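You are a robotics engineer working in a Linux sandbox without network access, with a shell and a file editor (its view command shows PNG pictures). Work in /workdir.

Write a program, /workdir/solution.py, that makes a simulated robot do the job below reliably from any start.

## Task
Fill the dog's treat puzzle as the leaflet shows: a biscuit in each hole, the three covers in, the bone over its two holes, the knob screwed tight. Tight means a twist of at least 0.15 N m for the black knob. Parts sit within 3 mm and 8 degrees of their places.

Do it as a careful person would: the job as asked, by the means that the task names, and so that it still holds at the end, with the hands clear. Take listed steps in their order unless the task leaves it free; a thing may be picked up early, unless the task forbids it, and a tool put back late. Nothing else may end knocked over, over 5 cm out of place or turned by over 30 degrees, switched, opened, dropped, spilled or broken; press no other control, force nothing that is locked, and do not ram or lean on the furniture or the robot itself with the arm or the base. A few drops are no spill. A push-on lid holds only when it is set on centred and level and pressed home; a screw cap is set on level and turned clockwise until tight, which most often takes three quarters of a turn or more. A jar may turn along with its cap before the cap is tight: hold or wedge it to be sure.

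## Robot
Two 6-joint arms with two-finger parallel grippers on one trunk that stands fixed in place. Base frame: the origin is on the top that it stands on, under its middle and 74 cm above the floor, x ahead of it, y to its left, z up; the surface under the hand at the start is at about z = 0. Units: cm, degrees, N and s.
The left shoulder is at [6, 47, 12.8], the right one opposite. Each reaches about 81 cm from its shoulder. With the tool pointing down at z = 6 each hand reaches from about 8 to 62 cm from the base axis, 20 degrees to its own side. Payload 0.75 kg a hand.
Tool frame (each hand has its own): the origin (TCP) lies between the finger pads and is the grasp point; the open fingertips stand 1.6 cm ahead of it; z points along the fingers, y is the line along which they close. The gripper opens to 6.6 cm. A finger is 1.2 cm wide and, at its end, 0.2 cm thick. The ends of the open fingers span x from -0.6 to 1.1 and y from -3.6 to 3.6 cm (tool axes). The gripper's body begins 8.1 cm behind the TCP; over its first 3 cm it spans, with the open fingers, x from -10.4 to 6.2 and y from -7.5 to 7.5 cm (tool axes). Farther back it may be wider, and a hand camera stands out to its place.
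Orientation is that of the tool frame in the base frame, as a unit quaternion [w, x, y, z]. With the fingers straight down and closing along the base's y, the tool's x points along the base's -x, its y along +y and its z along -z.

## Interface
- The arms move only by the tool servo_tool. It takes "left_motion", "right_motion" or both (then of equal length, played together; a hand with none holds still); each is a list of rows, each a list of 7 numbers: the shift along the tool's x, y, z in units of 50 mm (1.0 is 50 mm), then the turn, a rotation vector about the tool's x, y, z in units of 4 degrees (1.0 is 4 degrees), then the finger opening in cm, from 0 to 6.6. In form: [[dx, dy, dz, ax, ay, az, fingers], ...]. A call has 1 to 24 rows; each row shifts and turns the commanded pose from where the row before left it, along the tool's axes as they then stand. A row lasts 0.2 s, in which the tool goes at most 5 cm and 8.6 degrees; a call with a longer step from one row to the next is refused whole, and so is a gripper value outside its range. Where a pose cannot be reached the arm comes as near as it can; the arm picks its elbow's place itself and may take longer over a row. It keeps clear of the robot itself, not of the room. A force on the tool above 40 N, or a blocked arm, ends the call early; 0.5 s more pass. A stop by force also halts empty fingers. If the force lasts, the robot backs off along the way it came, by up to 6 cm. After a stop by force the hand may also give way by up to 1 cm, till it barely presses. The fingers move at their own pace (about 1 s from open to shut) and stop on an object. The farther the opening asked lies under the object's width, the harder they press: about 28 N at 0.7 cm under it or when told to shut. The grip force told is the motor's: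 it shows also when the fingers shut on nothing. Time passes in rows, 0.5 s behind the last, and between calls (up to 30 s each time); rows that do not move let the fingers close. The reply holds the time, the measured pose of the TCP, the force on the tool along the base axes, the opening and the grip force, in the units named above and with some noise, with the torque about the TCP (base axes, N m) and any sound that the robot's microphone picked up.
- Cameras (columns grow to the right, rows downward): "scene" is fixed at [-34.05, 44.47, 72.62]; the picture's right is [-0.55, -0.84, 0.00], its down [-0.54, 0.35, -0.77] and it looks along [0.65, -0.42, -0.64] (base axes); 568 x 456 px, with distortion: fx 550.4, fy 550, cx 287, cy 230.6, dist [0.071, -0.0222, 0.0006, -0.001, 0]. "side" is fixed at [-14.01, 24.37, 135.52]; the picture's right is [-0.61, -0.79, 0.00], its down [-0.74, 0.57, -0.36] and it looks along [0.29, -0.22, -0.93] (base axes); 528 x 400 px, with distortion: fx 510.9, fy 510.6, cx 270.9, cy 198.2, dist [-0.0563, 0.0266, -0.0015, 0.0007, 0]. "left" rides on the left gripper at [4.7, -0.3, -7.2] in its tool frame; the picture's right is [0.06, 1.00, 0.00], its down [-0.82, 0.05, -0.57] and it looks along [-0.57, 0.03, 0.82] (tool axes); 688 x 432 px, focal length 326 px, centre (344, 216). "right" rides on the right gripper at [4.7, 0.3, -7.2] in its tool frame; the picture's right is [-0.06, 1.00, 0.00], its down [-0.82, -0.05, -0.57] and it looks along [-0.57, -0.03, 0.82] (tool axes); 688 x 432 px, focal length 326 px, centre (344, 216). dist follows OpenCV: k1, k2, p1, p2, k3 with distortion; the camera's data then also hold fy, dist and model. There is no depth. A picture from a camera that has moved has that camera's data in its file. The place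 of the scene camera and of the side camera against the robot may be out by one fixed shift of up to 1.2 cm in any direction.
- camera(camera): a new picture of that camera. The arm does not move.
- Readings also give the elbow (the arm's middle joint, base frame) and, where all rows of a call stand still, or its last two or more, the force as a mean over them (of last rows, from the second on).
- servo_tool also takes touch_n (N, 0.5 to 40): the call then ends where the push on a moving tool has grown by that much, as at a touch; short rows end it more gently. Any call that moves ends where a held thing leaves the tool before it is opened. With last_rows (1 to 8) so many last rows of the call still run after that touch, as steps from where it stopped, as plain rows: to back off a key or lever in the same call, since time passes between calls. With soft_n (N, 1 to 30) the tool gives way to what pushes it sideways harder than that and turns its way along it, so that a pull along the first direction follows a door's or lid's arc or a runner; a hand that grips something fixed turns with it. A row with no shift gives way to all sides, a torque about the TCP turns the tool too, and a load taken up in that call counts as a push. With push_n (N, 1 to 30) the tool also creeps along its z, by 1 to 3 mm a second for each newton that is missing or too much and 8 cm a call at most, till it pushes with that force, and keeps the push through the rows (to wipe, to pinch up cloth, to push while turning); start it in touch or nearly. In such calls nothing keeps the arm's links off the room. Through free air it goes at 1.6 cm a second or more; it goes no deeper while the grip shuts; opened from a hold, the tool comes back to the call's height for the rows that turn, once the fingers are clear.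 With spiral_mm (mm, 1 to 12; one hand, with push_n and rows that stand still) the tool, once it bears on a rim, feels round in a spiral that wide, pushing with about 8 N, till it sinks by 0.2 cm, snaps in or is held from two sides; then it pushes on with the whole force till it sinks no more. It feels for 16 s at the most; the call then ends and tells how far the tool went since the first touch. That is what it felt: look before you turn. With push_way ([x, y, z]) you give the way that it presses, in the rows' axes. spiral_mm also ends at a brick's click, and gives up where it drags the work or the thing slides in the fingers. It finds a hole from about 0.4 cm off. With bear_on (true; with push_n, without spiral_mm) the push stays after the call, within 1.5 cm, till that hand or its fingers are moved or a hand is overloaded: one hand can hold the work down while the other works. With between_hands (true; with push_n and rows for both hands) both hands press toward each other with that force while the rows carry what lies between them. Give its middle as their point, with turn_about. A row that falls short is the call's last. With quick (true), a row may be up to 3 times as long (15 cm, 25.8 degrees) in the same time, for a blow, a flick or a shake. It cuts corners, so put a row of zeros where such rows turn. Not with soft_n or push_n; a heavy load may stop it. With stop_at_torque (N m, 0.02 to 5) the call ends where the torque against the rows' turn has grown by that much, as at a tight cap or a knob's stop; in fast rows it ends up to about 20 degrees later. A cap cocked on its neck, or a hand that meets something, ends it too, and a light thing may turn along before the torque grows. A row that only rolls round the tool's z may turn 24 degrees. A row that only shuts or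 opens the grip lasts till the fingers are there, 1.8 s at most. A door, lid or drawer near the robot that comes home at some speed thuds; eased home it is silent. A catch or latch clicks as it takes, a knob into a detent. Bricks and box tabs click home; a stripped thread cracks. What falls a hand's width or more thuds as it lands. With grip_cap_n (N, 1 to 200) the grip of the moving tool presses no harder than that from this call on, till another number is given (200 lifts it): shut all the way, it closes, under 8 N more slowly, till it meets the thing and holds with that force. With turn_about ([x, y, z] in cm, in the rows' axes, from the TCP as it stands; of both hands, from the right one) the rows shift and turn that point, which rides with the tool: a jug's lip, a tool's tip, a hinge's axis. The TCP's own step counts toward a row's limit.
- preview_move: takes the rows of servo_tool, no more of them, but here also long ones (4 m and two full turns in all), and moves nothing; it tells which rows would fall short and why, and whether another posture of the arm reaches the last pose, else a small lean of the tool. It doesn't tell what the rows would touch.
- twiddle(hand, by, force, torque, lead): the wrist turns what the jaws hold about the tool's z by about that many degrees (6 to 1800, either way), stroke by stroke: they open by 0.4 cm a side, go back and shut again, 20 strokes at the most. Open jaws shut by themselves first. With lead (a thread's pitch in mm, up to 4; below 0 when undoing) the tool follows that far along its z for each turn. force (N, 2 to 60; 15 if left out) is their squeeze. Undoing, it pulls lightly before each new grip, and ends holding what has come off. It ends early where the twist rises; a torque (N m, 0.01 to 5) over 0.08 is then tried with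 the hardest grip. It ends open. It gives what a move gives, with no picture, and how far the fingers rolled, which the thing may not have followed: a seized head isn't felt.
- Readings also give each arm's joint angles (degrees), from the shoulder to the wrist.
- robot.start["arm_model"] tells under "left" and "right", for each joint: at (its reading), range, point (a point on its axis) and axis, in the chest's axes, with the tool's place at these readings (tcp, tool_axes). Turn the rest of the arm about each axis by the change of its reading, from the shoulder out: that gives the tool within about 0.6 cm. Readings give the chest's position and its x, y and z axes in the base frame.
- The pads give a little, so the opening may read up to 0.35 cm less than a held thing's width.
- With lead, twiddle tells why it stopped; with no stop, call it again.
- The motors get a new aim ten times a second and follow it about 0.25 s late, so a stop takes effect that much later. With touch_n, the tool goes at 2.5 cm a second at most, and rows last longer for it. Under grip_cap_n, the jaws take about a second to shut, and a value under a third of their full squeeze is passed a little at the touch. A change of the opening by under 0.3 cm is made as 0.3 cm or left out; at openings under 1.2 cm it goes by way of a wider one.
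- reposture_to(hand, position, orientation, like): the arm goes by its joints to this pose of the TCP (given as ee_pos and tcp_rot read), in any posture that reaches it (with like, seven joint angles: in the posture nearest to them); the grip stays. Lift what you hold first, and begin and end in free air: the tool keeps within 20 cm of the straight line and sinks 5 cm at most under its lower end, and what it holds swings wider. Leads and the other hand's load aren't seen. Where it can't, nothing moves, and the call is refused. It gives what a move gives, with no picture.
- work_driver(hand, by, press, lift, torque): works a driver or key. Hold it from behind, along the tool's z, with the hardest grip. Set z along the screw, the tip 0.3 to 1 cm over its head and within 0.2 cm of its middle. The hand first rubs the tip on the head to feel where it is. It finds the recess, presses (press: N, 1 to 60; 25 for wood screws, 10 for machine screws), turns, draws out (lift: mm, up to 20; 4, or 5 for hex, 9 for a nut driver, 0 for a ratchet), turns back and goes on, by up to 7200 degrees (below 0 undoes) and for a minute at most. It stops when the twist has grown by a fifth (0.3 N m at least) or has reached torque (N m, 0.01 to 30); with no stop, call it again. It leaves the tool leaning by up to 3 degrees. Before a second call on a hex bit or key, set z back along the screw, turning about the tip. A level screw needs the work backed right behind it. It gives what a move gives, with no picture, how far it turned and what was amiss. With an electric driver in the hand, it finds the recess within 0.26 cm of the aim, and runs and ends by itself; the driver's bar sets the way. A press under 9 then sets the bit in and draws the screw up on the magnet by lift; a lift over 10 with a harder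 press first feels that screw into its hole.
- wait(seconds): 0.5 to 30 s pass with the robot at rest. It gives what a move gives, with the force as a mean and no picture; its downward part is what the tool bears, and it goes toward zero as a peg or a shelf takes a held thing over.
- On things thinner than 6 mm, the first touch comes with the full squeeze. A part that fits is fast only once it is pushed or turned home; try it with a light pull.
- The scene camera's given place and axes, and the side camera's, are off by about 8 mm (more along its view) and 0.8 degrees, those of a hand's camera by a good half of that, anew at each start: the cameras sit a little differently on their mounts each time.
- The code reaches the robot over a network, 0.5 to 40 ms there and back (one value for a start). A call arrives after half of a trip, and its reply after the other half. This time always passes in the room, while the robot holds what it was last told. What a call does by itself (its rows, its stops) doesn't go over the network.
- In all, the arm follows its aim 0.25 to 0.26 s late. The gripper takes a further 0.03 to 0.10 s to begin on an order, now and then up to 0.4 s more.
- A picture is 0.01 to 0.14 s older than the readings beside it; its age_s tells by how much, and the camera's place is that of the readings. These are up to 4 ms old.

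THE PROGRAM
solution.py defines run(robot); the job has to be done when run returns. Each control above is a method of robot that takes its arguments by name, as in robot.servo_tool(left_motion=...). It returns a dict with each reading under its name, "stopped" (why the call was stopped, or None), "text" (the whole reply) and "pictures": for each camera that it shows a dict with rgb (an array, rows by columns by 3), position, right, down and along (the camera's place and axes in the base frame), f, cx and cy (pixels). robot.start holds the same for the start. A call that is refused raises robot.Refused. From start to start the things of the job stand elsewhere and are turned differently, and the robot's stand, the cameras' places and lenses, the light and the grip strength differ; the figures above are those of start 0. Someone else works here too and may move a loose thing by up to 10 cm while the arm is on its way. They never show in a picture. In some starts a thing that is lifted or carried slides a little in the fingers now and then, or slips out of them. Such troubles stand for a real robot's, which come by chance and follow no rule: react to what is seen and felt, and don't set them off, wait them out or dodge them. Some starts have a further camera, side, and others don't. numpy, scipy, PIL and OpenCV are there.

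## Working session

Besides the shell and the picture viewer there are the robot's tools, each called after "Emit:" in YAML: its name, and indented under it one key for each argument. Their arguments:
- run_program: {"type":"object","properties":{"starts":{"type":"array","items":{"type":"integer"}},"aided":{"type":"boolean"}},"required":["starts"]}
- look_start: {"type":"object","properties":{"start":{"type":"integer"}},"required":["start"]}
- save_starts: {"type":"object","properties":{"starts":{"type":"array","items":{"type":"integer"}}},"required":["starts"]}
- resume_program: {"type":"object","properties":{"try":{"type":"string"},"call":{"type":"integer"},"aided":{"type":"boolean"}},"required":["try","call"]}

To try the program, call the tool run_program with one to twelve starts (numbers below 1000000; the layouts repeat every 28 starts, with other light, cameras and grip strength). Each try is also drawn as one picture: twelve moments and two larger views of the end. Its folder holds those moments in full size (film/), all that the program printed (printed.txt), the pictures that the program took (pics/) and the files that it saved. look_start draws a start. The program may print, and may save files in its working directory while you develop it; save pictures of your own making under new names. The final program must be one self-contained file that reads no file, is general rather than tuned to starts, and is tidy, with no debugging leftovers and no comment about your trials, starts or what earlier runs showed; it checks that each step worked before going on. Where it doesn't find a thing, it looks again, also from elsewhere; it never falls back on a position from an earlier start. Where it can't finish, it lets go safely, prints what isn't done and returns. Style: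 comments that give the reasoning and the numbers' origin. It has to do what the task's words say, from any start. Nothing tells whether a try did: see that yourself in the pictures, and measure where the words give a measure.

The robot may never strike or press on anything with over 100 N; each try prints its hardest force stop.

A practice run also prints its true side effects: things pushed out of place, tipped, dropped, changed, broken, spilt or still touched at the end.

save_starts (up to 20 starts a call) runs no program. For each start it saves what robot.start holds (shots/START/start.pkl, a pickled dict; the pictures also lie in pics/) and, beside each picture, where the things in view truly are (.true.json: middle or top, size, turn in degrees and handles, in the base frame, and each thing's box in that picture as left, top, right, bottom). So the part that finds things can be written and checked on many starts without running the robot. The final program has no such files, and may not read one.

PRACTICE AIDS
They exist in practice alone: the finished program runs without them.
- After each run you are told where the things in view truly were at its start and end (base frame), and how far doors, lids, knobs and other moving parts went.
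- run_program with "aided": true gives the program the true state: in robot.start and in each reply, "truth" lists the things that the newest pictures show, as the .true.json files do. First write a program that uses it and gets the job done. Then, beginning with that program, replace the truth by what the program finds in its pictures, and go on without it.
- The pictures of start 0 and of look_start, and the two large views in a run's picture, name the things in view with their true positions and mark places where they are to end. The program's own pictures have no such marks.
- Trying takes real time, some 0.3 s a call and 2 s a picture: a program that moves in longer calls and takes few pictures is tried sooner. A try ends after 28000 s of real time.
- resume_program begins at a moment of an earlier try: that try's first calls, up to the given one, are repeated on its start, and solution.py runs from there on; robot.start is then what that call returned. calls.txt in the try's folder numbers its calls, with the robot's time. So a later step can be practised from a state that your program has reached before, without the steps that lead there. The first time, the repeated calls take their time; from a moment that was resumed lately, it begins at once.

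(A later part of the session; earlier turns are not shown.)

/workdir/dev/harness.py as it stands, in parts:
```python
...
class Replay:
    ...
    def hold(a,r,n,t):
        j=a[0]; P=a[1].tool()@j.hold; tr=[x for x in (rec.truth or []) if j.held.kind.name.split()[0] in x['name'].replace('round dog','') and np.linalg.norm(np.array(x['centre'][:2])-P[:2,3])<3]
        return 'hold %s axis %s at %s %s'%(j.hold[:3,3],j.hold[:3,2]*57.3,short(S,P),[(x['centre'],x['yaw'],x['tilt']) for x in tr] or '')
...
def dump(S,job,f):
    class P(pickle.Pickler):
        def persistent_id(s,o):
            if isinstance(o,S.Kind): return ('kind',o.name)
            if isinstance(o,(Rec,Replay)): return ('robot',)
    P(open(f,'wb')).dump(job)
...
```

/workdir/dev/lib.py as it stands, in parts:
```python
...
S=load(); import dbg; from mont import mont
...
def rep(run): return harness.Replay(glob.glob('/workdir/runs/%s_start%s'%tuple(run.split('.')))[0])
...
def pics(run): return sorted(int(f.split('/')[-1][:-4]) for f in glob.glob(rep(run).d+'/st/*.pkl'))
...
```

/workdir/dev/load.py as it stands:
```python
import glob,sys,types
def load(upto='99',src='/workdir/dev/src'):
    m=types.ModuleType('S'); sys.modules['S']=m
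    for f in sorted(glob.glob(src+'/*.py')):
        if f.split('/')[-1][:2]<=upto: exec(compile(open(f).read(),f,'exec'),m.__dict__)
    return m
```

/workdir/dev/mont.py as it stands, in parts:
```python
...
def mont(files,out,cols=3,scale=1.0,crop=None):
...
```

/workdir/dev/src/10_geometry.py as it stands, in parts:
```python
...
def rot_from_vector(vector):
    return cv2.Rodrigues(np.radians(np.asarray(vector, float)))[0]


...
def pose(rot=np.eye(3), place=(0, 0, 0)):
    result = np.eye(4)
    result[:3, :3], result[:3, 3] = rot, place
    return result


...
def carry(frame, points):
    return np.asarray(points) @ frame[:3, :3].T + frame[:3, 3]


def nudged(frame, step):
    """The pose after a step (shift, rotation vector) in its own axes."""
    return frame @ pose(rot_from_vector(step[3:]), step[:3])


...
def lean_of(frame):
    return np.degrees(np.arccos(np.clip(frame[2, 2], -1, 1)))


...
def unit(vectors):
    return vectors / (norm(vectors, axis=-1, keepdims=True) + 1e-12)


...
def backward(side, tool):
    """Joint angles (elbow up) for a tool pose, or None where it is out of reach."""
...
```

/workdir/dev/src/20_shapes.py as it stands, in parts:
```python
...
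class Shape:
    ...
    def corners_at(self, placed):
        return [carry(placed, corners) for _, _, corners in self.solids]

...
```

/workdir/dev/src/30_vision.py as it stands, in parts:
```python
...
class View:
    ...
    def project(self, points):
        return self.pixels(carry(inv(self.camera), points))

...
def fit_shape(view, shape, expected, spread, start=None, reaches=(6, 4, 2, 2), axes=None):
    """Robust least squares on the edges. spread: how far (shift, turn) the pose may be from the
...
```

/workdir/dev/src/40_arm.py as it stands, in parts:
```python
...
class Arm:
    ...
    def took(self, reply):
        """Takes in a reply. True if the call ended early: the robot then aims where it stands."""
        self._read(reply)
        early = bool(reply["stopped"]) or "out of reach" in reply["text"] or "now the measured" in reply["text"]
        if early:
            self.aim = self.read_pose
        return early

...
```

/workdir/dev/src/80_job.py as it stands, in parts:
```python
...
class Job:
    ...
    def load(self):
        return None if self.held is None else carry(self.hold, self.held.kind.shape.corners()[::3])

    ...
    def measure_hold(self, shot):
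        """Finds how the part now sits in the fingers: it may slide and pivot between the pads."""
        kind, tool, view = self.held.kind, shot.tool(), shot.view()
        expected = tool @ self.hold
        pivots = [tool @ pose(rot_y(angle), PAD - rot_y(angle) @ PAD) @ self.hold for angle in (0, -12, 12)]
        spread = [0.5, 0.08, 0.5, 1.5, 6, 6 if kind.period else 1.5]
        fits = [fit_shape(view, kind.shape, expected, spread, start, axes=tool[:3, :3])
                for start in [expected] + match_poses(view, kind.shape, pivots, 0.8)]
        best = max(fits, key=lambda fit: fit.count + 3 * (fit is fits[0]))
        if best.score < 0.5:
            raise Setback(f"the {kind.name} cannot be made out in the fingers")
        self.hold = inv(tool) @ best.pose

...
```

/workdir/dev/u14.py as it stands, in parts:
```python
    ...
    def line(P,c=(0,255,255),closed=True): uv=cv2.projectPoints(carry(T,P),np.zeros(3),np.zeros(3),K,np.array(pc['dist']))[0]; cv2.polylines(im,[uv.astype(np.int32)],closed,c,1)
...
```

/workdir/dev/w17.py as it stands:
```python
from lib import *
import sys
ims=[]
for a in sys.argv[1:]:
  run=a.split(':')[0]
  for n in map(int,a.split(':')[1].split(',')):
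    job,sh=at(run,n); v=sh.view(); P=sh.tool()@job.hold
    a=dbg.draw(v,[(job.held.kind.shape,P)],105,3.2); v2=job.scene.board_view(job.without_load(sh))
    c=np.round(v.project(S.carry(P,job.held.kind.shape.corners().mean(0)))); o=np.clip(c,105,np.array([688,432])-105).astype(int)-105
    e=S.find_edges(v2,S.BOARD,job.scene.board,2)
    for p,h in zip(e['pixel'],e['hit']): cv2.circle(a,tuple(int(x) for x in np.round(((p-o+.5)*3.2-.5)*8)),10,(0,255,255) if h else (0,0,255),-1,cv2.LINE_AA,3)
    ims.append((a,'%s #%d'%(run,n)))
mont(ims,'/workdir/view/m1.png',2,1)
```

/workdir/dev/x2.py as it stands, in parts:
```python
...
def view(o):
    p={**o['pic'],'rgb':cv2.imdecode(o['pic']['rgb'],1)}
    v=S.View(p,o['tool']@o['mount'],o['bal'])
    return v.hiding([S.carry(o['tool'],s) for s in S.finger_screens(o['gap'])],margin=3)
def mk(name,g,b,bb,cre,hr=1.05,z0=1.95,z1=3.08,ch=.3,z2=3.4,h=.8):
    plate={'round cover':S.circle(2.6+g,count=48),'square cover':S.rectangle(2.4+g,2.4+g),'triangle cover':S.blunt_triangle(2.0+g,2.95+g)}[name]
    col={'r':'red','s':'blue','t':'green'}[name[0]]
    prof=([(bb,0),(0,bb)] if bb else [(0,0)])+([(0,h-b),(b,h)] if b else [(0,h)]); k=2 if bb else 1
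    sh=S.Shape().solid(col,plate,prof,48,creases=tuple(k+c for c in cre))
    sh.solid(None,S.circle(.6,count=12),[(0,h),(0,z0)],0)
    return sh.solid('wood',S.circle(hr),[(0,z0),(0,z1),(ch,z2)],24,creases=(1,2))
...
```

```bash
cd /workdir/dev; export OMP_NUM_THREADS=1; cat > x4.py <<'E'
from x2 import *
K={k.name:k for k in S.KINDS}
def centred(kind,hold):
    ax=hold[:3,2]; r=np.degrees(np.arcsin(ax[1])); 
    R=S.rot_from_vector(S.unit(np.cross(ax,[ax[0],0,ax[2]]))*abs(r))@hold[:3,:3]
    g=S.carry(hold,(0,0,kind.tips+.4)); g[1]=0
    return S.pose(R,g-R@(0,0,kind.tips+.4))
for o in D:
    if o['hold'] is None or 'cover' not in o['kind']: continue
    k=K[o['kind']]; v=view(o); T=o['tool']; h=o['hold']; c=centred(k,h)
    t=[t for t in o['truth'] if t['name']==k.name]
    if not t: continue
    t=t[0]; B=[b for b in o['truth'] if 'board' in b['name']]
    sh=mk(k.name,0,.1,.1,(0,),h=.9,z0=1.92,z1=3.1); sh2=mk(k.name,0,.1,.1,(),h=.9,z0=1.92,z1=3.1)
    res=[]
    for s,e,sp in ((k.shape,h,[.5,.08,.5,1.5,6,6]),(sh,c,[.5,.04,.5,.7,6,6]),(sh2,c,[.5,.04,.5,.7,6,6])):
        f=S.fit_shape(v,s,T@e,sp,axes=T[:3,:3]); hh=np.linalg.inv(T)@f.pose
        res.append('%s ax %s lean %.1f s%.2f'%(hh[:3,3],np.round(hh[:2,2]*57.3,1),S.lean_of(f.pose),f.score))
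    if o['run'] in('018.6','018.9') : print(o['run'],o['n'],k.name[:2],t['tilt'],' | '.join(res))
E
python x4.py
```

```text
018.6 179 ro 0 [ 0.36 -0.02  3.48] ax [0.8 0. ] lean 0.7 s0.83 | [ 0.36 -0.02  3.49] ax [ 0.8 -0. ] lean 0.6 s0.86 | [ 0.37 -0.02  3.48] ax [ 0.6 -0.1] lean 0.5 s0.84
018.6 182 ro 1 [ 0.37 -0.02  3.48] ax [ 0.5 -0. ] lean 0.3 s0.88 | [ 0.39 -0.02  3.48] ax [ 0.4 -0. ] lean 0.4 s0.86 | [ 0.39 -0.02  3.48] ax [ 0.3 -0. ] lean 0.4 s0.87
018.6 194 ro 9 [ 0.02 -0.07  3.43] ax [9.7 1.2] lean 9.2 s0.93 | [ 0.01 -0.05  3.44] ax [9.7 0.8] lean 9.2 s0.93 | [ 0.01 -0.05  3.44] ax [9.7 0.8] lean 9.2 s0.96
018.6 199 ro 1 [ 0.05 -0.07  3.38] ax [9.7 1.1] lean 0.6 s0.91 | [ 0.05 -0.05  3.4 ] ax [9.6 0.8] lean 0.6 s0.92 | [ 0.04 -0.05  3.4 ] ax [9.7 0.8] lean 0.5 s0.95
018.6 216 ro 8 [-0.22 -0.01  3.25] ax [17.  -0.4] lean 7.9 s0.98 | [-0.23 -0.01  3.26] ax [17.  -0.4] lean 7.9 s1.00 | [-0.23 -0.01  3.26] ax [17.  -0.4] lean 7.9 s1.00
018.6 219 ro 0 [-0.21 -0.01  3.23] ax [16.9 -0.4] lean 0.2 s0.91 | [-0.21 -0.01  3.24] ax [16.9 -0.4] lean 0.3 s0.91 | [-0.21 -0.01  3.24] ax [16.9 -0.4] lean 0.3 s0.91
018.6 240 sq 1 [-0.23  0.02  3.53] ax [16.5  0.2] lean 0.9 s0.93 | [-0.23  0.02  3.53] ax [16.5  0.2] lean 0.9 s0.93 | [-0.23  0.02  3.53] ax [16.5  0.2] lean 0.9 s0.93
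018.6 243 sq 1 [-0.23  0.03  3.52] ax [16.5  0.2] lean 0.6 s0.93 | [-0.23  0.02  3.52] ax [16.5  0.2] lean 0.6 s0.94 | [-0.23  0.02  3.52] ax [16.5  0.2] lean 0.6 s0.94
018.6 263 tr 1 [0.25 0.05 3.62] ax [ 1.4 -0.4] lean 0.8 s0.77 | [0.26 0.04 3.62] ax [ 1.2 -0.1] lean 0.5 s0.77 | [0.24 0.04 3.63] ax [ 1.5 -0.2] lean 0.6 s0.74
018.6 266 tr 1 [0.31 0.05 3.58] ax [ 0.6 -0.4] lean 1.2 s0.73 | [0.29 0.02 3.59] ax [0.9 0. ] lean 0.9 s0.75 | [0.3  0.04 3.59] ax [ 0.7 -0.1] lean 1.1 s0.71
018.6 279 tr 2 [0.2  0.05 3.59] ax [ 3.2 -0.4] lean 2.4 s0.72 | [0.18 0.04 3.58] ax [ 3.5 -0.1] lean 2.8 s0.79 | [0.17 0.03 3.59] ax [ 3.6 -0. ] lean 2.8 s0.81
018.6 284 tr 0 [0.22 0.02 3.58] ax [2.8 0.2] lean 0.7 s0.80 | [0.21 0.01 3.57] ax [3.  0.3] lean 0.7 s0.78 | [0.21 0.02 3.58] ax [2.9 0.2] lean 0.7 s0.75
018.6 295 tr 4 [0.04 0.04 3.55] ax [ 7.1 -0.1] lean 4.4 s0.88 | [0.04 0.03 3.54] ax [7.1 0. ] lean 4.4 s0.88 | [0.04 0.03 3.54] ax [7.1 0. ] lean 4.4 s0.88
018.6 299 tr 0 [0.08 0.04 3.52] ax [ 6.7 -0.2] lean 0.3 s0.74 | [0.08 0.03 3.52] ax [6.6 0.1] lean 0.4 s0.71 | [0.08 0.03 3.53] ax [6.6 0.1] lean 0.4 s0.71
018.6 311 tr 4 [-0.08  0.04  3.49] ax [10.4 -0.3] lean 3.6 s0.95 | [-0.08  0.04  3.5 ] ax [10.4 -0.1] lean 3.5 s0.95 | [-0.08  0.04  3.5 ] ax [10.4 -0.1] lean 3.5 s0.95
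018.6 331 tr 1 [0.27 0.05 3.63] ax [ 1.1 -0.5] lean 0.2 s0.81 | [0.27 0.05 3.64] ax [ 0.9 -0.3] lean 0.4 s0.82 | [0.26 0.04 3.65] ax [ 0.9 -0.3] lean 0.5 s0.78
018.6 334 tr 0 [0.28 0.03 3.62] ax [ 0.8 -0.2] lean 0.4 s0.73 | [0.28 0.02 3.61] ax [1. 0.] lean 0.5 s0.78 | [0.27 0.02 3.62] ax [1.  0.1] lean 0.6 s0.78
018.9 209 ro 1 [ 1.06 -0.03  3.51] ax [-22.4  -0.4] lean 0.4 s0.92 | [ 1.1  -0.02  3.48] ax [-22.5  -0.4] lean 0.5 s0.83 | [ 1.1  -0.02  3.46] ax [-22.3  -0.3] lean 0.4 s0.89
018.9 213 ro 1 [ 1.08 -0.06  3.52] ax [-22.9   0.3] lean 1.4 s0.85 | [ 1.06 -0.    3.52] ax [-22.3  -0.7] lean 0.7 s0.66 | [ 1.12 -0.02  3.44] ax [-22.4  -0.3] lean 0.9 s0.78
018.9 227 ro 1 [ 1.02 -0.03  3.54] ax [-21.9  -0.3] lean 1.6 s0.90 | [ 1.06 -0.02  3.49] ax [-21.8  -0.2] lean 1.6 s0.78 | [ 1.07 -0.03  3.48] ax [-21.7  -0.2] lean 1.8 s0.86
018.9 230 ro 0 [ 1.04 -0.06  3.53] ax [-22.1   0.4] lean 0.5 s0.82 | [ 1.03 -0.01  3.53] ax [-21.6  -0.6] lean 0.7 s0.67 | [ 1.09 -0.02  3.44] ax [-21.8  -0.2] lean 0.2 s0.76
018.9 246 ro 1 [ 1.05 -0.03  3.52] ax [-22.4  -0.2] lean 0.8 s0.92 | [ 1.08 -0.02  3.48] ax [-22.3  -0.3] lean 0.9 s0.78 | [ 1.09 -0.03  3.46] ax [-22.2  -0.2] lean 0.7 s0.85
018.9 251 ro 0 [ 1.06 -0.06  3.52] ax [-22.6   0.3] lean 0.9 s0.85 | [ 1.06 -0.02  3.5 ] ax [-22.1  -0.4] lean 1.1 s0.68 | [ 1.11 -0.03  3.44] ax [-22.3  -0.2] lean 0.9 s0.75
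018.9 276 sq 1 [ 0.37 -0.03  3.5 ] ax [-6.5 -0.2] lean 0.7 s0.73 | [ 0.36 -0.02  3.52] ax [-6.6 -0.2] lean 0.7 s0.75 | [ 0.36 -0.01  3.54] ax [-6.8 -0.3] lean 0.5 s0.64
018.9 280 sq 1 [ 0.38 -0.05  3.53] ax [-7.1  0.2] lean 1.1 s0.65 | [ 0.38 -0.04  3.52] ax [-7.  0.] lean 0.9 s0.68 | [ 0.36 -0.01  3.54] ax [-6.8 -0.3] lean 0.7 s0.63
018.9 282 sq 1 [ 0.21 -0.17  3.39] ax [-3.2  2.3] lean 4.3 s0.67 | [ 0.38 -0.04  3.52] ax [-7.  0.] lean 0.4 s0.73 | [ 0.35 -0.02  3.54] ax [-6.7 -0.3] lean 0.1 s0.64
018.9 285 sq 4 [ 0.22 -0.21  3.63] ax [-5.3  2.9] lean 2.2 s0.74 | [ 0.39 -0.04  3.52] ax [-7.2  0. ] lean 4.1 s0.69 | [ 0.37 -0.01  3.54] ax [-7.  -0.3] lean 4.1 s0.64
018.9 289 sq 4 [ 0.21 -0.2   3.61] ax [-5.1  2.8] lean 0.3 s0.71 | [ 0.39 -0.04  3.53] ax [-7.2  0.1] lean 3.7 s0.68 | [ 0.37 -0.01  3.54] ax [-7.  -0.3] lean 3.9 s0.63
018.9 301 sq 7 [ 0.35 -0.14  3.48] ax [-8.2  1. ] lean 3.4 s0.60 | [0.56 0.01 3.41] ax [-10.8  -1. ] lean 6.7 s0.82 | [0.55 0.03 3.45] ax [-11.   -1.3] lean 7.0 s0.80
018.9 305 sq 4 [ 0.31 -0.14  3.12] ax [-4.4  1.8] lean 4.2 s0.65 | [ 0.31 -0.08  3.13] ax [-4.3  0.2] lean 4.5 s0.61 | [ 0.34 -0.09  3.36] ax [-6.7  0.2] lean 2.5 s0.52
018.9 309 sq 8 [ 0.33 -0.16  3.06] ax [-4.2  2.2] lean 0.6 s0.64 | [ 0.31 -0.08  3.02] ax [-3.4  0.4] lean 1.7 s0.57 | [ 0.32 -0.09  3.32] ax [-6.   0.3] lean 2.1 s0.54
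018.9 320 sq 2 [ 0.15 -0.23  3.47] ax [-2.5  3.5] lean 1.9 s0.74 | [ 0.32 -0.06  3.4 ] ax [-4.6  0.6] lean 1.7 s0.76 | [ 0.15 -0.03  3.51] ax [-2.7  0.2] lean 2.1 s0.55
018.9 323 sq 4 [ 0.16 -0.24  3.43] ax [-2.4  3.7] lean 0.4 s0.78 | [ 0.35 -0.08  3.34] ax [-4.7  0.5] lean 3.9 s0.71 | [ 0.2  -0.02  3.49] ax [-3.4 -0. ] lean 3.7 s0.48
018.9 347 tr 1 [-0.44 -0.01  3.59] ax [17.5 -0.6] lean 1.3 s0.97 | [-0.44 -0.01  3.6 ] ax [17.5 -0.5] lean 1.4 s0.97 | [-0.44 -0.01  3.6 ] ax [17.5 -0.5] lean 1.4 s0.97
018.9 351 tr 1 [-0.43 -0.01  3.65] ax [16.9 -0.6] lean 0.3 s0.97 | [-0.44 -0.01  3.65] ax [17.  -0.5] lean 0.5 s0.99 | [-0.44 -0.01  3.65] ax [17.  -0.5] lean 0.5 s0.99
```

```bash
cd /workdir/dev; export OMP_NUM_THREADS=1; python w17.py 018.9:276,305 018.6:266,299
```

```text
(no output)
```

View /workdir/view/m1.png

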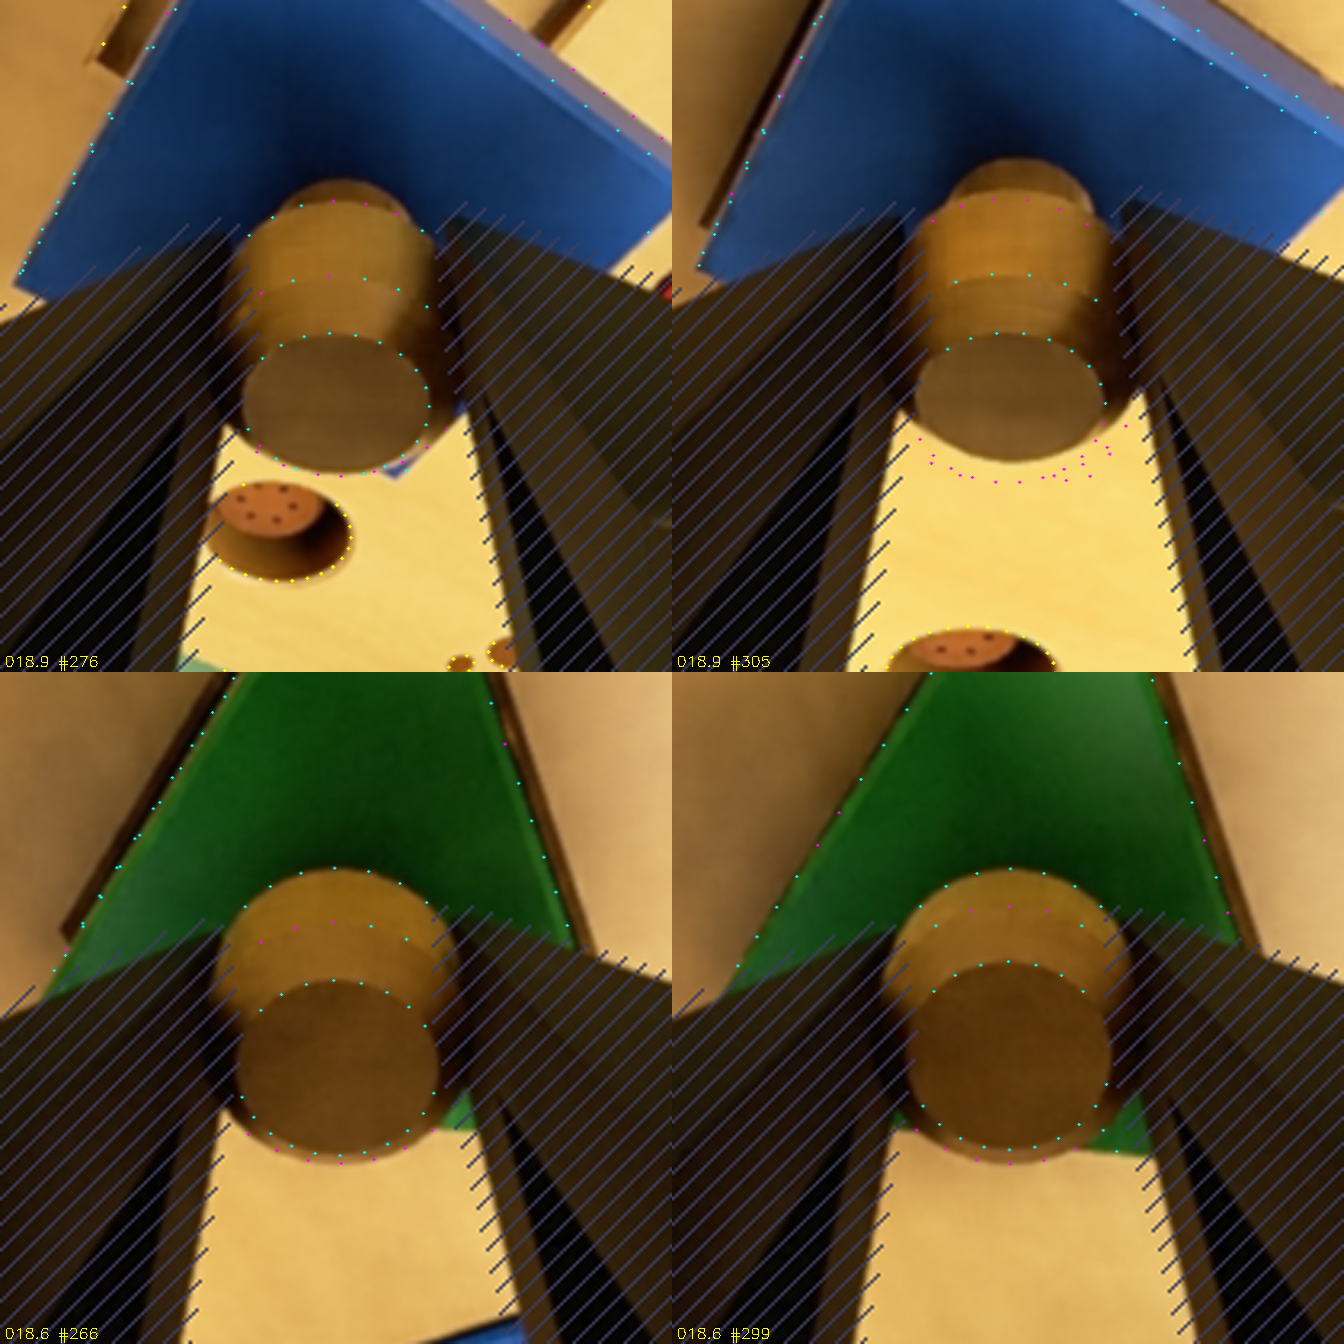

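```bash
cd /workdir/dev; export OMP_NUM_THREADS=1; cat w8.py; python -c "
import pickle; d=pickle.load(open('shifts018.pkl','rb')); print(type(d),len(d)); print(d[5])"; grep -l shifts018 *.py
```

```text
from lib import *
import sys
def lagtable(run,a,b,side):
    """aim reconstructed from the rows"""
    rb=rep(run); arm=S.Arm(rb,side); aim=arm.aim
    for n,(nm,kw,r) in enumerate(rb.log[:b],1):
        if nm!='servo_tool': continue
        rows=kw.get(side+'_motion')
        if not rows: continue
        for row in rows: aim=S.nudged(aim,np.array(row[:6])*(5,5,5,4,4,4))
        q0=arm.q; arm.aim=aim
        if arm.took(r): aim=arm.aim
        if n>=a: print(n,'rows',len(rows),'tcp',arm.read_pose[:3,3],'aim-tcp',aim[:3,3]-arm.read_pose[:3,3],'dq',(arm.q-q0)[:5],'lag',(S.backward(side,aim)-arm.q)[:5],'F',r[side+'_force'])
    print('q',arm.q)
if __name__=='__main__':
    run,a,b,side=sys.argv[1:]; lagtable(run,int(a),int(b),side)
<class 'list'> 1145
{'run': 'start0', 'n': 64, 'side': 'left', 'q0': array([-58.17797353,  24.60272157,  86.24833212,  -3.20597599,
        69.83108383,  -6.23121525]), 'q1': array([-58.18091955,  24.49691828,  86.97272733,  -3.25139449,
        68.38788447,  -6.16364172]), 'aim0': array([[-6.30976859e-01,  7.74335480e-01, -4.76735462e-02,
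         2.91354228e+01],
       [ 7.75756059e-01,  6.30413582e-01, -2.79508945e-02,
         7.70053958e+00],
       [ 8.41068169e-03, -5.46194099e-02, -9.98471823e-01,
         7.54356276e+00],
       [ 0.00000000e+00,  0.00000000e+00,  0.00000000e+00,
         1.00000000e+00]]), 'aim1': array([[-6.30976859e-01,  7.74335480e-01, -4.76735462e-02,
         2.90732535e+01],
       [ 7.75756059e-01,  6.30413582e-01, -2.79508945e-02,
         7.70272231e+00],
       [ 8.41068169e-03, -5.46194099e-02, -9.98471823e-01,
         6.73015181e+00],
       [ 0.00000000e+00,  0.00000000e+00,  0.00000000e+00,
         1.00000000e+00]]), 'mid': array([ 0.11366961, -0.25545034, -0.03893524, -0.22122417,  0.07684821,
        0.30623454]), 't0': array([29.17297852,  7.54337504,  6.83240041]), 't1': array([29.22221016,  7.4293148 ,  6.56451215]), 'goal': array([29.17186616,  7.52979292,  6.41656867]), 'np': 1, 'pred': array([29.17984428,  7.53421307,  6.41849507]), 'free': True, 'F': [3.9, -6.1, 1.1], 'off': array([-1.227267  , -0.04420152,  0.31689449,  2.79185539, -0.64861333,
        0.08609352])}
w10.py
w11.py
w9.py
```

```bash
cd /workdir/dev; export OMP_NUM_THREADS=1; cat > x5.py <<'E'
from lib import *
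import pickle
rows=[]
for s in (0,2,3,4,5,6,8,9):
    run='018.%d'%s; rb=rep(run)
    for side in ('left','right'):
        arm=S.Arm(rb,side); aim=arm.aim; prev=None
        for n,(nm,kw,r) in enumerate(rb.log,1):
            if nm!='servo_tool': continue
            R=kw.get(side+'_motion')
            if not R: continue
            a0=S.backward(side,aim); q0=arm.q
            for row in R: aim=S.nudged(aim,np.array(row[:6])*(5,5,5,4,4,4))
            arm.aim=aim
            if arm.took(r): aim=arm.aim; prev=None; continue
            a1=S.backward(side,aim)
            if a0 is None or a1 is None: prev=None; continue
            cur=dict(run=run,n=n,side=side,q=arm.q,dq=arm.q-q0,da=a1-a0,lag=a1-arm.q,lag0=a0-q0,rows=len(R),pure=not np.any(np.array(R)[:,3:6].round(6)),F=np.array(r[side+'_force']),gap=arm.gap,z=arm.read_pose[2,3],prev=prev,still=not np.any(np.array(R)[-1,:3]))
            rows.append(cur); prev=cur
pickle.dump(rows,open('lag018.pkl','wb'))
for j in range(3):
    print('joint',j)
    for name,cond in (('same dir',lambda c:c['prev']['dq'][j]*c['da'][j]>0 and abs(c['prev']['dq'][j])>.1),('reversal',lambda c:c['prev']['dq'][j]*c['da'][j]<0 and abs(c['prev']['dq'][j])>.1 and abs(c['dq'][j])>.1)):
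      for lo,hi in ((.05,.3),(.3,.7),(.7,1.5),(1.5,4)):
        C=[c for c in rows if c['pure'] and c['prev'] and c['prev']['pure'] and c['rows']<=2 and not c['still'] and c['prev']['rows']<=2 and not c['prev']['still'] and c['F'][2]<5.5 and c['prev']['F'][2]<5.5 and cond(c) and lo<abs(c['da'][j])<hi]
        if len(C)<4: continue
        e=np.array([(c['da'][j]-c['dq'][j])*np.sign(c['da'][j]) for c in C])
        print('  ',name,lo,hi,len(C),'short mean %.3f sd %.3f mad %.3f'%(e.mean(),e.std(),1.48*np.median(abs(e-np.median(e)))))
E
python x5.py
```

```text
joint 0
   same dir 0.05 0.3 28 short mean -0.020 sd 0.105 mad 0.070
   reversal 0.3 0.7 4 short mean 0.418 sd 0.068 mad 0.031
joint 1
   same dir 0.05 0.3 55 short mean -0.022 sd 0.119 mad 0.101
   same dir 0.3 0.7 63 short mean 0.037 sd 0.145 mad 0.142
   same dir 0.7 1.5 13 short mean 0.182 sd 0.505 mad 0.282
   reversal 0.05 0.3 4 short mean 0.322 sd 0.157 mad 0.133
   reversal 0.7 1.5 6 short mean 1.059 sd 0.238 mad 0.329
   reversal 1.5 4 5 short mean 1.405 sd 0.385 mad 0.583
joint 2
   same dir 0.05 0.3 99 short mean -0.068 sd 0.160 mad 0.145
   same dir 0.3 0.7 86 short mean -0.062 sd 0.203 mad 0.150
   same dir 0.7 1.5 86 short mean 0.057 sd 0.323 mad 0.262
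   same dir 1.5 4 7 short mean 0.296 sd 0.417 mad 0.215
   reversal 0.7 1.5 77 short mean 0.885 sd 0.239 mad 0.163
   reversal 1.5 4 121 short mean 1.046 sd 0.303 mad 0.242
```

```bash
cd /workdir/runs; grep -n -B22 -A8 "a place is out" 018_start6/out.txt | head -48 | cut -c1-200; echo; grep -B14 -A3 "a place is out" 018_start9/out.txt | head -20 | cut -c1-200
```

```text
286-#376    fingers 4.60 -> None gap 4.61
287-#379     track_board _ -> True [30.83 5.02 3.48|-90.7 0.3]
288-#379    check_seat _ bone -> True fit[-0.03 0.01 0.03|0.1 0.5] s0.90 n95
289-#379 t448 search knob [30.83  5.02  3.48]
290-#379   plan knob -> (knob[42.54 -16.99 -0.06|-0.0 0.0] move(2.1 right tilt 16 turn 110) None) cpu 0.1
291-#379 t448 take R knob[42.54 -16.99 -0.06|-0.0 0.0] [-0.07 -0.06 2.68|40.0 164.0]
292-#382    sight R knob[42.54 -16.99 -0.06|-0.0 0.0] 2.00 -> None 
293-#384    sight R knob[42.44 -16.98 0.07|-0.0 0.0] 0.80 -> None 
294-#386    settle [ 42.47 -16.97   1.79] 0.15 0.30 [0.3  0.   1.39] -> True 2 calls miss [ 0.05 -0.05  0.04]
295-#392    settle [ 42.47 -16.97   1.29] 0.08 0.10 [0.3  0.   1.39] -> True 6 calls miss [0.05 0.   0.05]
296-#393    fingers 0 200 -> None gap 3.07
297-#395 t467 put_in R knob _
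298-#395 t467  line_up R knob _
299-#397     measure_hold _ -> None hold [0.68 0.03 2.6 ] axis [-15.5    0.08 -55.16] at [35.79 5.18 8.40|19.0 1.8] [([35.6, 5.5, 9.4], -99.0, 1)]
300-#397     track_board _ -> True [30.87 5.03 3.51|-90.6 0.2]
301-#399     settle [35.88  4.97  7.09] 0.10 0.20 [0.68 0.03 2.6 ] -> True 1 calls miss [0.06 0.   0.14]
302-#400     measure_hold _ -> None hold [0.68 0.04 2.6 ] axis [-15.48  -0.18 -55.17] at [35.89 4.99 6.96|19.1 0.4] [([35.7, 5.3, 8.0], -98.0, 1)]
303-#400     track_board _ -> True [30.81 5.05 3.48|-90.6 0.1]
304-#404     settle [35.82  4.99  6.57] 0.06 0.12 [0.68 0.04 2.6 ] -> True 4 calls miss [ 0.05  0.01 -0.07]
305-#405     lower R [35.82  4.99  5.75] -> True 1 calls miss [ 0.07  0.02 -0.18]
306-#405    insert R knob _ -> True 
307-#407    fingers 4.20 -> None gap 4.19
308:#407 SETBACK in put_in: a place is out of the right arm's reach
309-#407 t480 search knob [30.81  5.05  3.48]
310-#412    track_board _ -> True [30.74 5.03 3.51|-90.7 0.0]
311-#414    track_board _ -> True [30.70 5.05 3.54|-90.6 0.0]
312-#416    track_board _ -> True [30.76 5.02 3.55|-90.7 0.0]
313-#418    track_board _ -> True [30.72 5.01 3.54|-90.7 0.0]
314-#421    track_board _ -> True [30.68 4.90 3.52|-90.8 0.0]
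315-#424    track_board _ -> True [30.75 5.04 3.56|-90.7 0.1]
316-#426    track_board _ -> True [30.66 5.05 3.52|-90.6 0.0]

#408    settle [ 25.28 -23.35   1.73] 0.15 0.30 [0.3  0.   1.39] -> True 2 calls miss [-0.07 -0.11 -0.24]
#411    settle [ 25.28 -23.35   1.23] 0.08 0.10 [0.3  0.   1.39] -> True 3 calls miss [-0.01 -0.03  0.01]
#412    fingers 0 200 -> None gap 3.07
#414 t468 put_in R knob _
#414 t468  line_up R knob _
#416     measure_hold _ -> None hold [ 0.55 -0.02  2.66] axis [-15.32  -0.39 -55.21] at [36.97 6.23 7.70|15.1 2.2] [([37.1, 6.5, 8.7], 16.0, 1)]
#416     track_board _ -> True [32.06 5.76 3.62|-84.9 0.1]
#420     settle [37.04  6.2   7.22] 0.10 0.20 [ 0.55 -0.02  2.66] -> False 3 calls miss [-0.11 -0.02 -0.22]
#421     measure_hold _ -> None hold [ 0.54 -0.02  2.66] axis [-15.27  -0.34 -55.23] at [37.10 6.11 7.41|15.2 0.1] [([37.2, 6.3, 8.4], 16.0, 1)]
#421     track_board _ -> True [32.07 5.80 3.52|-85.0 0.2]
#425     settle [37.04  6.23  6.64] 0.06 0.12 [ 0.54 -0.02  2.66] -> True 4 calls miss [ 0.01 -0.03 -0.07]
#428     lower R [37.05  6.23  5.82] -> True 3 calls miss [-0.08 -0.04 -0.14]
#428    insert R knob _ -> True 
#430    fingers 4.20 -> None gap 4.18
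#430 SETBACK in put_in: a place is out of the right arm's reach
#430 t485 search knob [32.07  5.8   3.52]
#435    track_board _ -> True [32.07 5.72 3.50|-84.9 0.2]
#437    track_board _ -> True [32.07 5.71 3.51|-84.9 0.2]
```

```bash
cd /workdir/runs; grep -E "SETBACK|plan |new |set_aside|put_down|solve|leaflet" 018_start4/out.txt | cut -c1-170 | tail -52
```

```text
#10    solve  -> [33.64 -14.00 3.50|-11.7 0.0] n 4 cost 10.3
#12    solve  -> [33.57 -14.00 3.50|-11.8 0.0] n 5 cost 11.3
#14    solve  -> [33.67 -13.96 3.50|-11.8 0.0] n 6 cost 15.1
#16    solve  -> [33.63 -14.03 3.50|-11.9 0.0] n 7 cost 20.0
#18    solve  -> [33.57 -14.00 3.50|-11.9 0.0] n 8 cost 24.2
#25    solve  -> [30.96 -15.15 3.50|-14.3 0.0] n 10 cost 34.6
#27    solve  -> [30.94 -15.16 3.50|-14.3 0.0] n 11 cost 36.4
#31    solve  -> [30.96 -15.15 3.50|-14.3 0.0] n 12 cost 38.7
#33    solve  -> [30.93 -15.17 3.50|-14.3 0.0] n 13 cost 40.6
#35    solve  -> [30.94 -15.17 3.50|-14.3 0.0] n 14 cost 44.2
#37    solve  -> [31.00 -15.14 3.50|-14.3 0.0] n 15 cost 54.6
#39    solve  -> [30.99 -15.14 3.50|-14.3 0.0] n 16 cost 57.1
#41    solve  -> [31.17 -15.14 3.50|-14.4 0.0] n 16 cost 50.2
#41    find_leaflet (_ _ _ _ _ _) -> None [52.00 -12.00 0.00|-8.0 0.0]
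#41    new triangle cover [25.22 -33.26 0.04|-56.6 0.2]
#41    new round cover [15.83 -33.30 -0.13|0.0 0.2]
#41    new square cover [19.92 -44.71 -0.05|-33.7 0.2]
#41    new knob [35.26 -31.85 -0.12|-0.0 0.1]
#41    new bone [33.76 13.36 -0.03|-42.6 1.1]
#41    new biscuit [20.21 13.83 -0.13|0.0 0.1]
#41    new biscuit [9.11 18.35 -0.10|-0.0 0.2]
#41    new biscuit [30.35 26.61 -0.08|-0.0 0.0]
#41   plan biscuit under the round cover -> (biscuit[20.46 13.30 -0.12|0.0 0.0] move(4.5 right tilt 16 turn 0) None) cpu 0.5
#43    new biscuit [17.78 37.87 -0.21|0.0 0.2]
#43    new biscuit [39.12 32.71 -0.08|0.0 0.1]
#75   plan biscuit under the square cover -> (biscuit[8.99 18.40 -0.46|-0.0 0.0] move(8.5 right tilt 24 turn 340) None) cpu 1.1
#77 SETBACK in take: there is no room to grip the biscuit this way
#77 SETBACK in plan: no arm can bring the biscuit to its place
#77 SETBACK in plan: no arm can bring the biscuit to its place
#77 SETBACK in plan: no arm can bring the biscuit to its place
#77 SETBACK in plan: no arm can bring the biscuit to its place
#77   plan biscuit under the triangle cover -> (biscuit[29.16 26.66 -0.20|-0.0 0.0] move(0.6 left tilt 0 turn 320) [16.00 -1.00 0.00|0.0 0.0]) cpu 0.4
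#91 t169 put_down L [16.00 -1.00 0.00|-40.0 0.0]
#97    new biscuit [16.00 -1.00 0.00|-40.0 0.0]
#99   plan biscuit under the triangle cover -> (biscuit[16.00 -1.00 0.00|-40.0 0.0] move(2.0 right tilt 0 turn 290) None) cpu 0.1
#128   plan biscuit under the bone -> (biscuit[9.21 17.61 -0.06|-0.0 0.0] move(3.3 left tilt 8 turn 30) None) cpu 0.3
#155   plan biscuit under the bone -> (biscuit[40.18 34.16 -0.24|0.0 0.0] move(8.2 left tilt 24 turn 330) None) cpu 0.5
#183   plan round cover -> (round cover[15.96 -33.13 -0.14|0.0 0.0] move(0.8 right tilt -8 turn 20) None) cpu 0.1
#208   plan square cover -> (square cover[19.92 -44.71 -0.05|-33.7 0.0] move(0.0 right tilt 0 turn 0) None) cpu 0.0
#231   plan triangle cover -> (triangle cover[25.35 -33.42 -0.12|-49.7 0.0] move(0.0 right tilt 0 turn 0) None) cpu 0.0
#260   plan bone -> (bone[33.91 13.56 -0.10|-42.6 0.0] move(8.9 left tilt 24 turn 0) None) cpu 0.0
#275 SETBACK in line_up: a pose is out of the left arm's reach
#276 t377 set_aside L
#276 t377  put_down L [12.00 -17.00 0.00|-90.0 0.0]
#281    new bone [12.00 -17.00 0.00|-90.0 0.0]
#283   plan bone -> (bone[12.00 -17.00 0.00|-90.0 0.0] move(6.8 right tilt -16 turn 180) None) cpu 0.0
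#288 SETBACK in take: there is no room to grip the bone this way
#288 SETBACK in plan: no arm can bring the bone to its place
#288 SETBACK in plan: no arm can bring the bone to its place
#288 SETBACK in plan: no arm can bring the bone to its place
#288   plan knob -> (knob[35.56 -31.75 -0.03|-0.0 0.0] move(0.0 right tilt 0 turn 40) None) cpu 0.1
#313 SETBACK in tighten: the knob is not where it was
```

```bash
cd /workdir/runs; grep -B9 -A7 -m1 "cannot be made" 018_start5/out.txt | cut -c1-210; echo;  grep -B6 -A7 -m1 "cannot be made" 018_start8/out.txt | cut -c1-210; cd ../dev;  export OMP_NUM_THREADS=1; python - <<'E'
from lib import *
for run in ('018.5','018.8'):
    L=open(rep(run).d+'/out.txt').read().split('\n'); n=int([l for l in L if 'cannot be made' in l][0].split()[0][1:]); print(run,n,[p for p in pics(run) if n-15<p<n+15])
E
```

```text
#88     measure_hold _ -> None hold [0.18 0.05 2.11] axis [  0.57   0.04 -57.3 ] at [23.95 2.46 4.34|-32.1 0.4] [([24.4, 2.0, 5.0], -68.0, 1)]
#88     track_board _ -> True [28.32 2.12 3.50|-92.0 0.1]
#88     settle [24.13  2.26  4.2 ] 0.10 0.20 [0.18 0.05 2.11] -> True 0 calls miss [ 0.05 -0.07 -0.19]
#89     measure_hold _ -> None hold [0.86 0.05 2.07] axis [  2.52  -0.67 -57.24] at [23.75 3.11 4.38|-32.1 1.9] [([24.4, 2.0, 5.0], -68.0, 1)]
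#89     track_board _ -> True [28.33 2.14 3.49|-92.2 0.2]
#91     settle [24.14  2.3   4.2 ] 0.10 0.20 [0.86 0.05 2.07] -> True 1 calls miss [-0.06  0.06 -0.14]
#92     measure_hold _ -> None hold [ 1.38 -0.01  2.28] axis [ 14.78  -0.97 -55.35] at [23.86 2.83 4.10|-31.8 12.5] [([24.8, 1.3, 4.9], -68.0, 2)]
#92     track_board _ -> True [28.30 2.12 3.48|-92.2 0.1]
#94     settle [24.11  2.28  4.19] 0.10 0.20 [ 1.38 -0.01  2.28] -> True 1 calls miss [ 0.01 -0.02  0.08]
#95 SETBACK in measure_hold: the biscuit cannot be made out in the fingers
#96 t137 set_aside L
#96 t137  put_down L [16.00 5.00 0.00|180.0 0.0]
#100 SETBACK in measure_hold: the biscuit cannot be made out in the fingers
#101 t146 set_aside L
#101 t146  put_down L [16.00 5.00 0.00|180.0 0.0]
#103 SETBACK in measure_hold: the biscuit cannot be made out in the fingers
#104 t149 set_aside L

#51     measure_hold _ -> None hold [ 0.35 -0.07  2.24] axis [ -0.     1.27 -57.29] at [12.71 6.70 8.07|14.3 1.9] [([13.3, 6.9, 8.9], -179.0, 1)]
#51     track_board _ -> True [19.35 -1.39 3.44|-75.4 0.1]
#54     settle [12.97  6.46  4.14] 0.10 0.20 [ 0.35 -0.07  2.24] -> True 2 calls miss [-0.02  0.01  0.01]
#55     measure_hold _ -> None hold [ 1.   -0.17  2.68] axis [  9.64   0.22 -56.48] at [12.79 6.95 3.66|14.7 9.8] [([13.6, 6.6, 4.9], -179.0, 1)]
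#55     track_board _ -> True [19.35 -1.39 3.44|-75.4 0.1]
#58     settle [12.97  6.46  4.14] 0.10 0.20 [ 1.   -0.17  2.68] -> True 2 calls miss [-0.01  0.01 -0.03]
#59 SETBACK in measure_hold: the biscuit cannot be made out in the fingers
#60 t102 set_aside L
#60 t102  put_down L [8.00 13.00 0.00|-120.0 0.0]
#64     measure_hold _ -> None hold [ 0.33 -0.06  2.27] axis [  0.21   0.82 -57.29] at [7.26 13.04 8.42|-120.7 9.2] [([7.9, 13.3, 9.3], 46.0, 9)]
#66     settle [ 8.  13.   0.5] 0.30 0.15 [ 0.33 -0.06  2.27] -> True 1 calls miss [ 0.15  0.05 -0.12]
#67     lower L [ 8.   13.   -0.05] -> True 1 calls miss [ 0.06 -0.03 -0.18]
#68     fingers 3.40 -> None gap 3.19
#68    new biscuit [8.00 13.00 0.00|-120.0 0.0]
018.5 95 [85, 88, 89, 92, 95, 100, 103, 106, 109]
018.8 59 [51, 55, 59, 64]
```

```bash
cd /workdir/dev; export OMP_NUM_THREADS=1; python w17.py 018.5:88,89 018.8:51,55
```

```text
(no output)
```

View /workdir/view/m1.png

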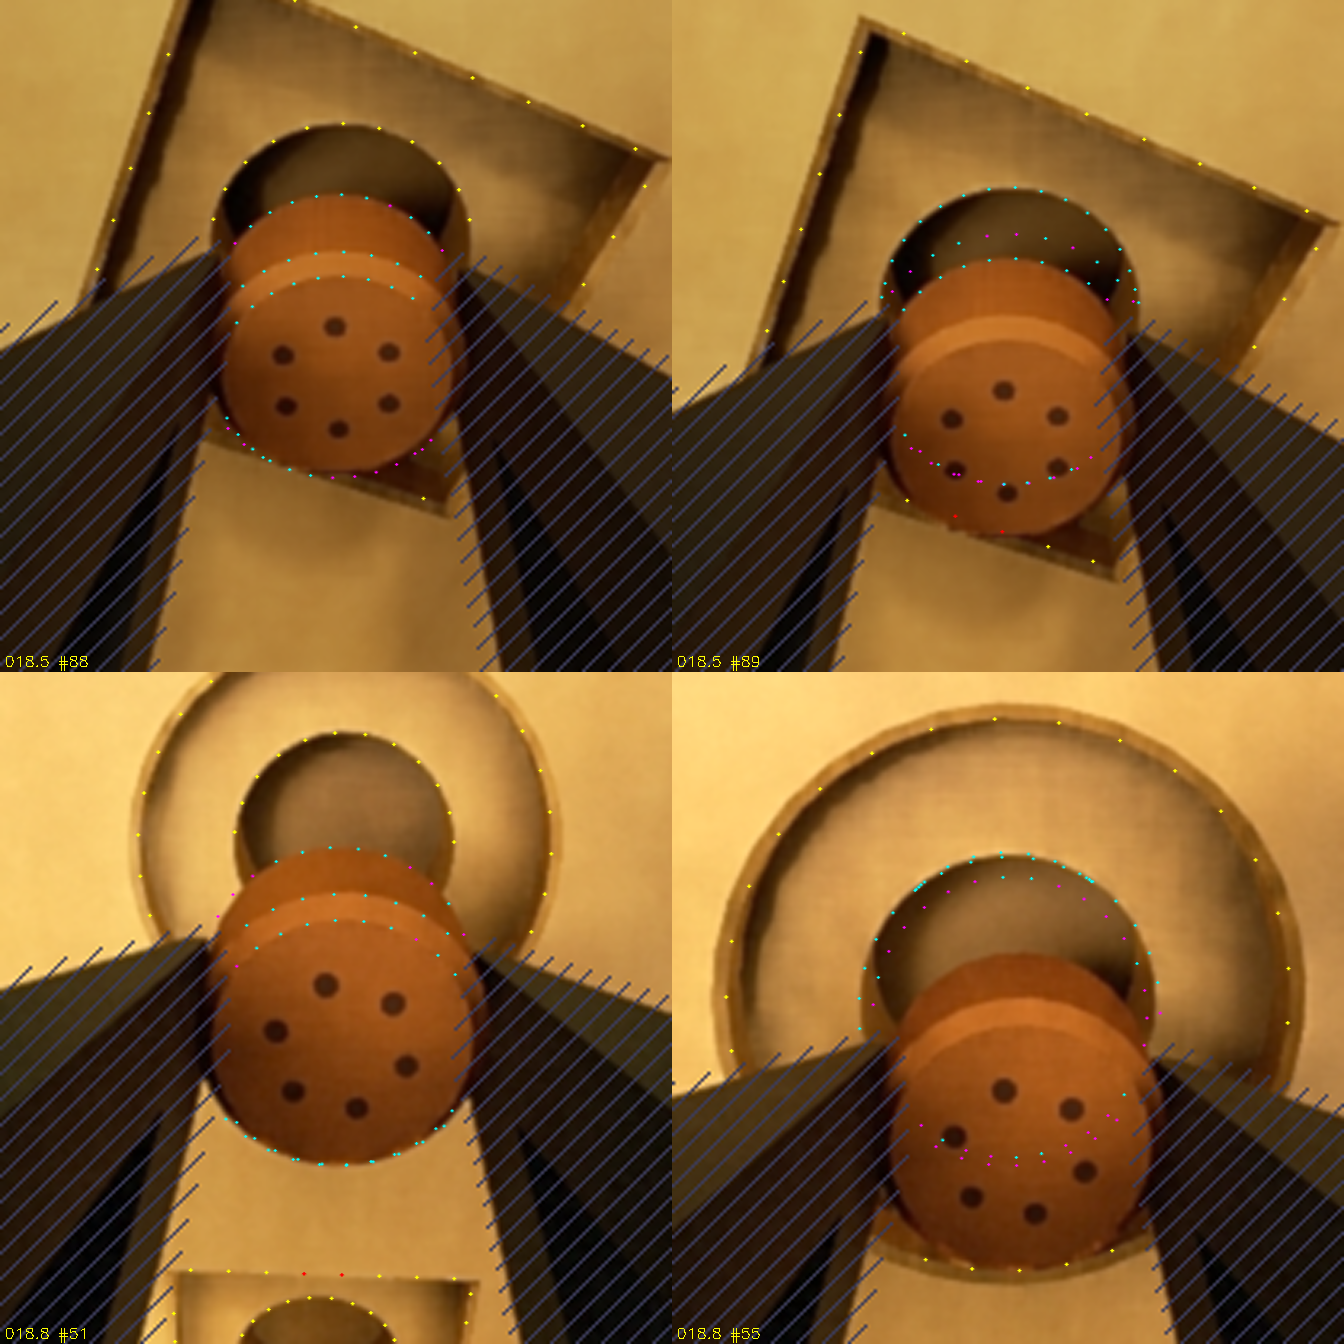

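```bash
cd /workdir/dev; export OMP_NUM_THREADS=1; cat > x6.py <<'E'
from x2 import *
K={k.name:k for k in S.KINDS}
def mask(v,solids):
    m=np.zeros((432,688),np.uint8)
    for c in solids: cv2.fillConvexPoly(m,cv2.convexHull(np.round(v.project(c)).astype(np.int32)),1)
    return m
bad={('018.5',n) for n in range(89,125)}|{('018.8',55),('018.8',59)}|{('018.9',n) for n in range(280,330)}
st={}
for o in D:
    if (o['run'],o['n']) in bad: continue
    k=K[o['kind']]; v=view(o); so=k.shape.corners_at(o['pose']); m=mask(v,so)
    inner=cv2.erode(m,np.ones((7,7)))
    if 'cover' in k.name: inner=cv2.erode(mask(v,so[:1]),np.ones((5,5)))&(1-cv2.dilate(mask(v,so[1:]),np.ones((9,9))))
    inner&=1-cv2.erode(m,np.ones((31,31))) if k.name!='biscuit' else 1
    outer=cv2.dilate(m,np.ones((41,41)))&(1-cv2.dilate(m,np.ones((9,9))))
    rgb=v.shade**2-2; lg=np.log(rgb+8); f=np.dstack([lg[...,0]-lg[...,1],lg[...,2]-lg[...,1],rgb.max(2)])
    for nm,mm in (('in',inner),('out',outer)):
        p=f[(mm>0)&(v.free>0)]
        if len(p): st.setdefault((k.name,nm),[]).append(p[np.random.randint(len(p),size=600)])
st={k:np.vstack(v) for k,v in st.items()}; pickle.dump(st,open('colst.pkl','wb'))
ims=[]
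def plot(name,xi,xr,yi,yr):
    im=np.zeros((400,440,3),np.float32)
    for ch,nm in ((2,'in'),(1,'out')):
        p=st[name,nm]; H=np.histogram2d(p[:,yi],p[:,xi],bins=(100,110),range=(yr,xr))[0]; im[...,ch]=cv2.resize(np.log1p(H)/np.log(60),(440,400),interpolation=cv2.INTER_NEAREST)[::-1]
    im=(np.clip(im,0,1)*255).astype(np.uint8)
    for x in np.arange(-3,3,.5):
        c=int((x-xr[0])/(xr[1]-xr[0])*440); cv2.line(im,(c,0),(c,400),(120,60,60),1); cv2.putText(im,'%.1f'%x,(c+2,12),0,.4,(255,255,255))
    for y in (np.arange(-3,3,.5) if yi<2 else range(0,256,50)):
        c=400-int((y-yr[0])/(yr[1]-yr[0])*400); cv2.line(im,(0,c),(440,c),(120,60,60),1); cv2.putText(im,'%.1f'%y,(2,c-2),0,.4,(255,255,255))
    ims.append((im,name+' x%d y%d'%(xi,yi)))
plot('biscuit',0,(-.6,1.4),1,(-2,.2)); plot('biscuit',0,(-.6,1.4),2,(0,256)); plot('square cover',0,(-1.5,1),1,(-1.7,1.2)); plot('triangle cover',0,(-1.7,1),1,(-1.9,.3))
plot('round cover',0,(-.6,2.6),1,(-1.9,.3)); plot('bone',0,(-.6,1),1,(-1.5,.3)); plot('bone',1,(-1.5,.3),2,(0,256)); plot('knob',1,(-1.5,.4),2,(0,256)); plot('knob',0,(-.6,1),1,(-1.5,.4))
mont(ims,'/workdir/view/m1.png',3,1)
E
python x6.py
```

```text
(no output)
```

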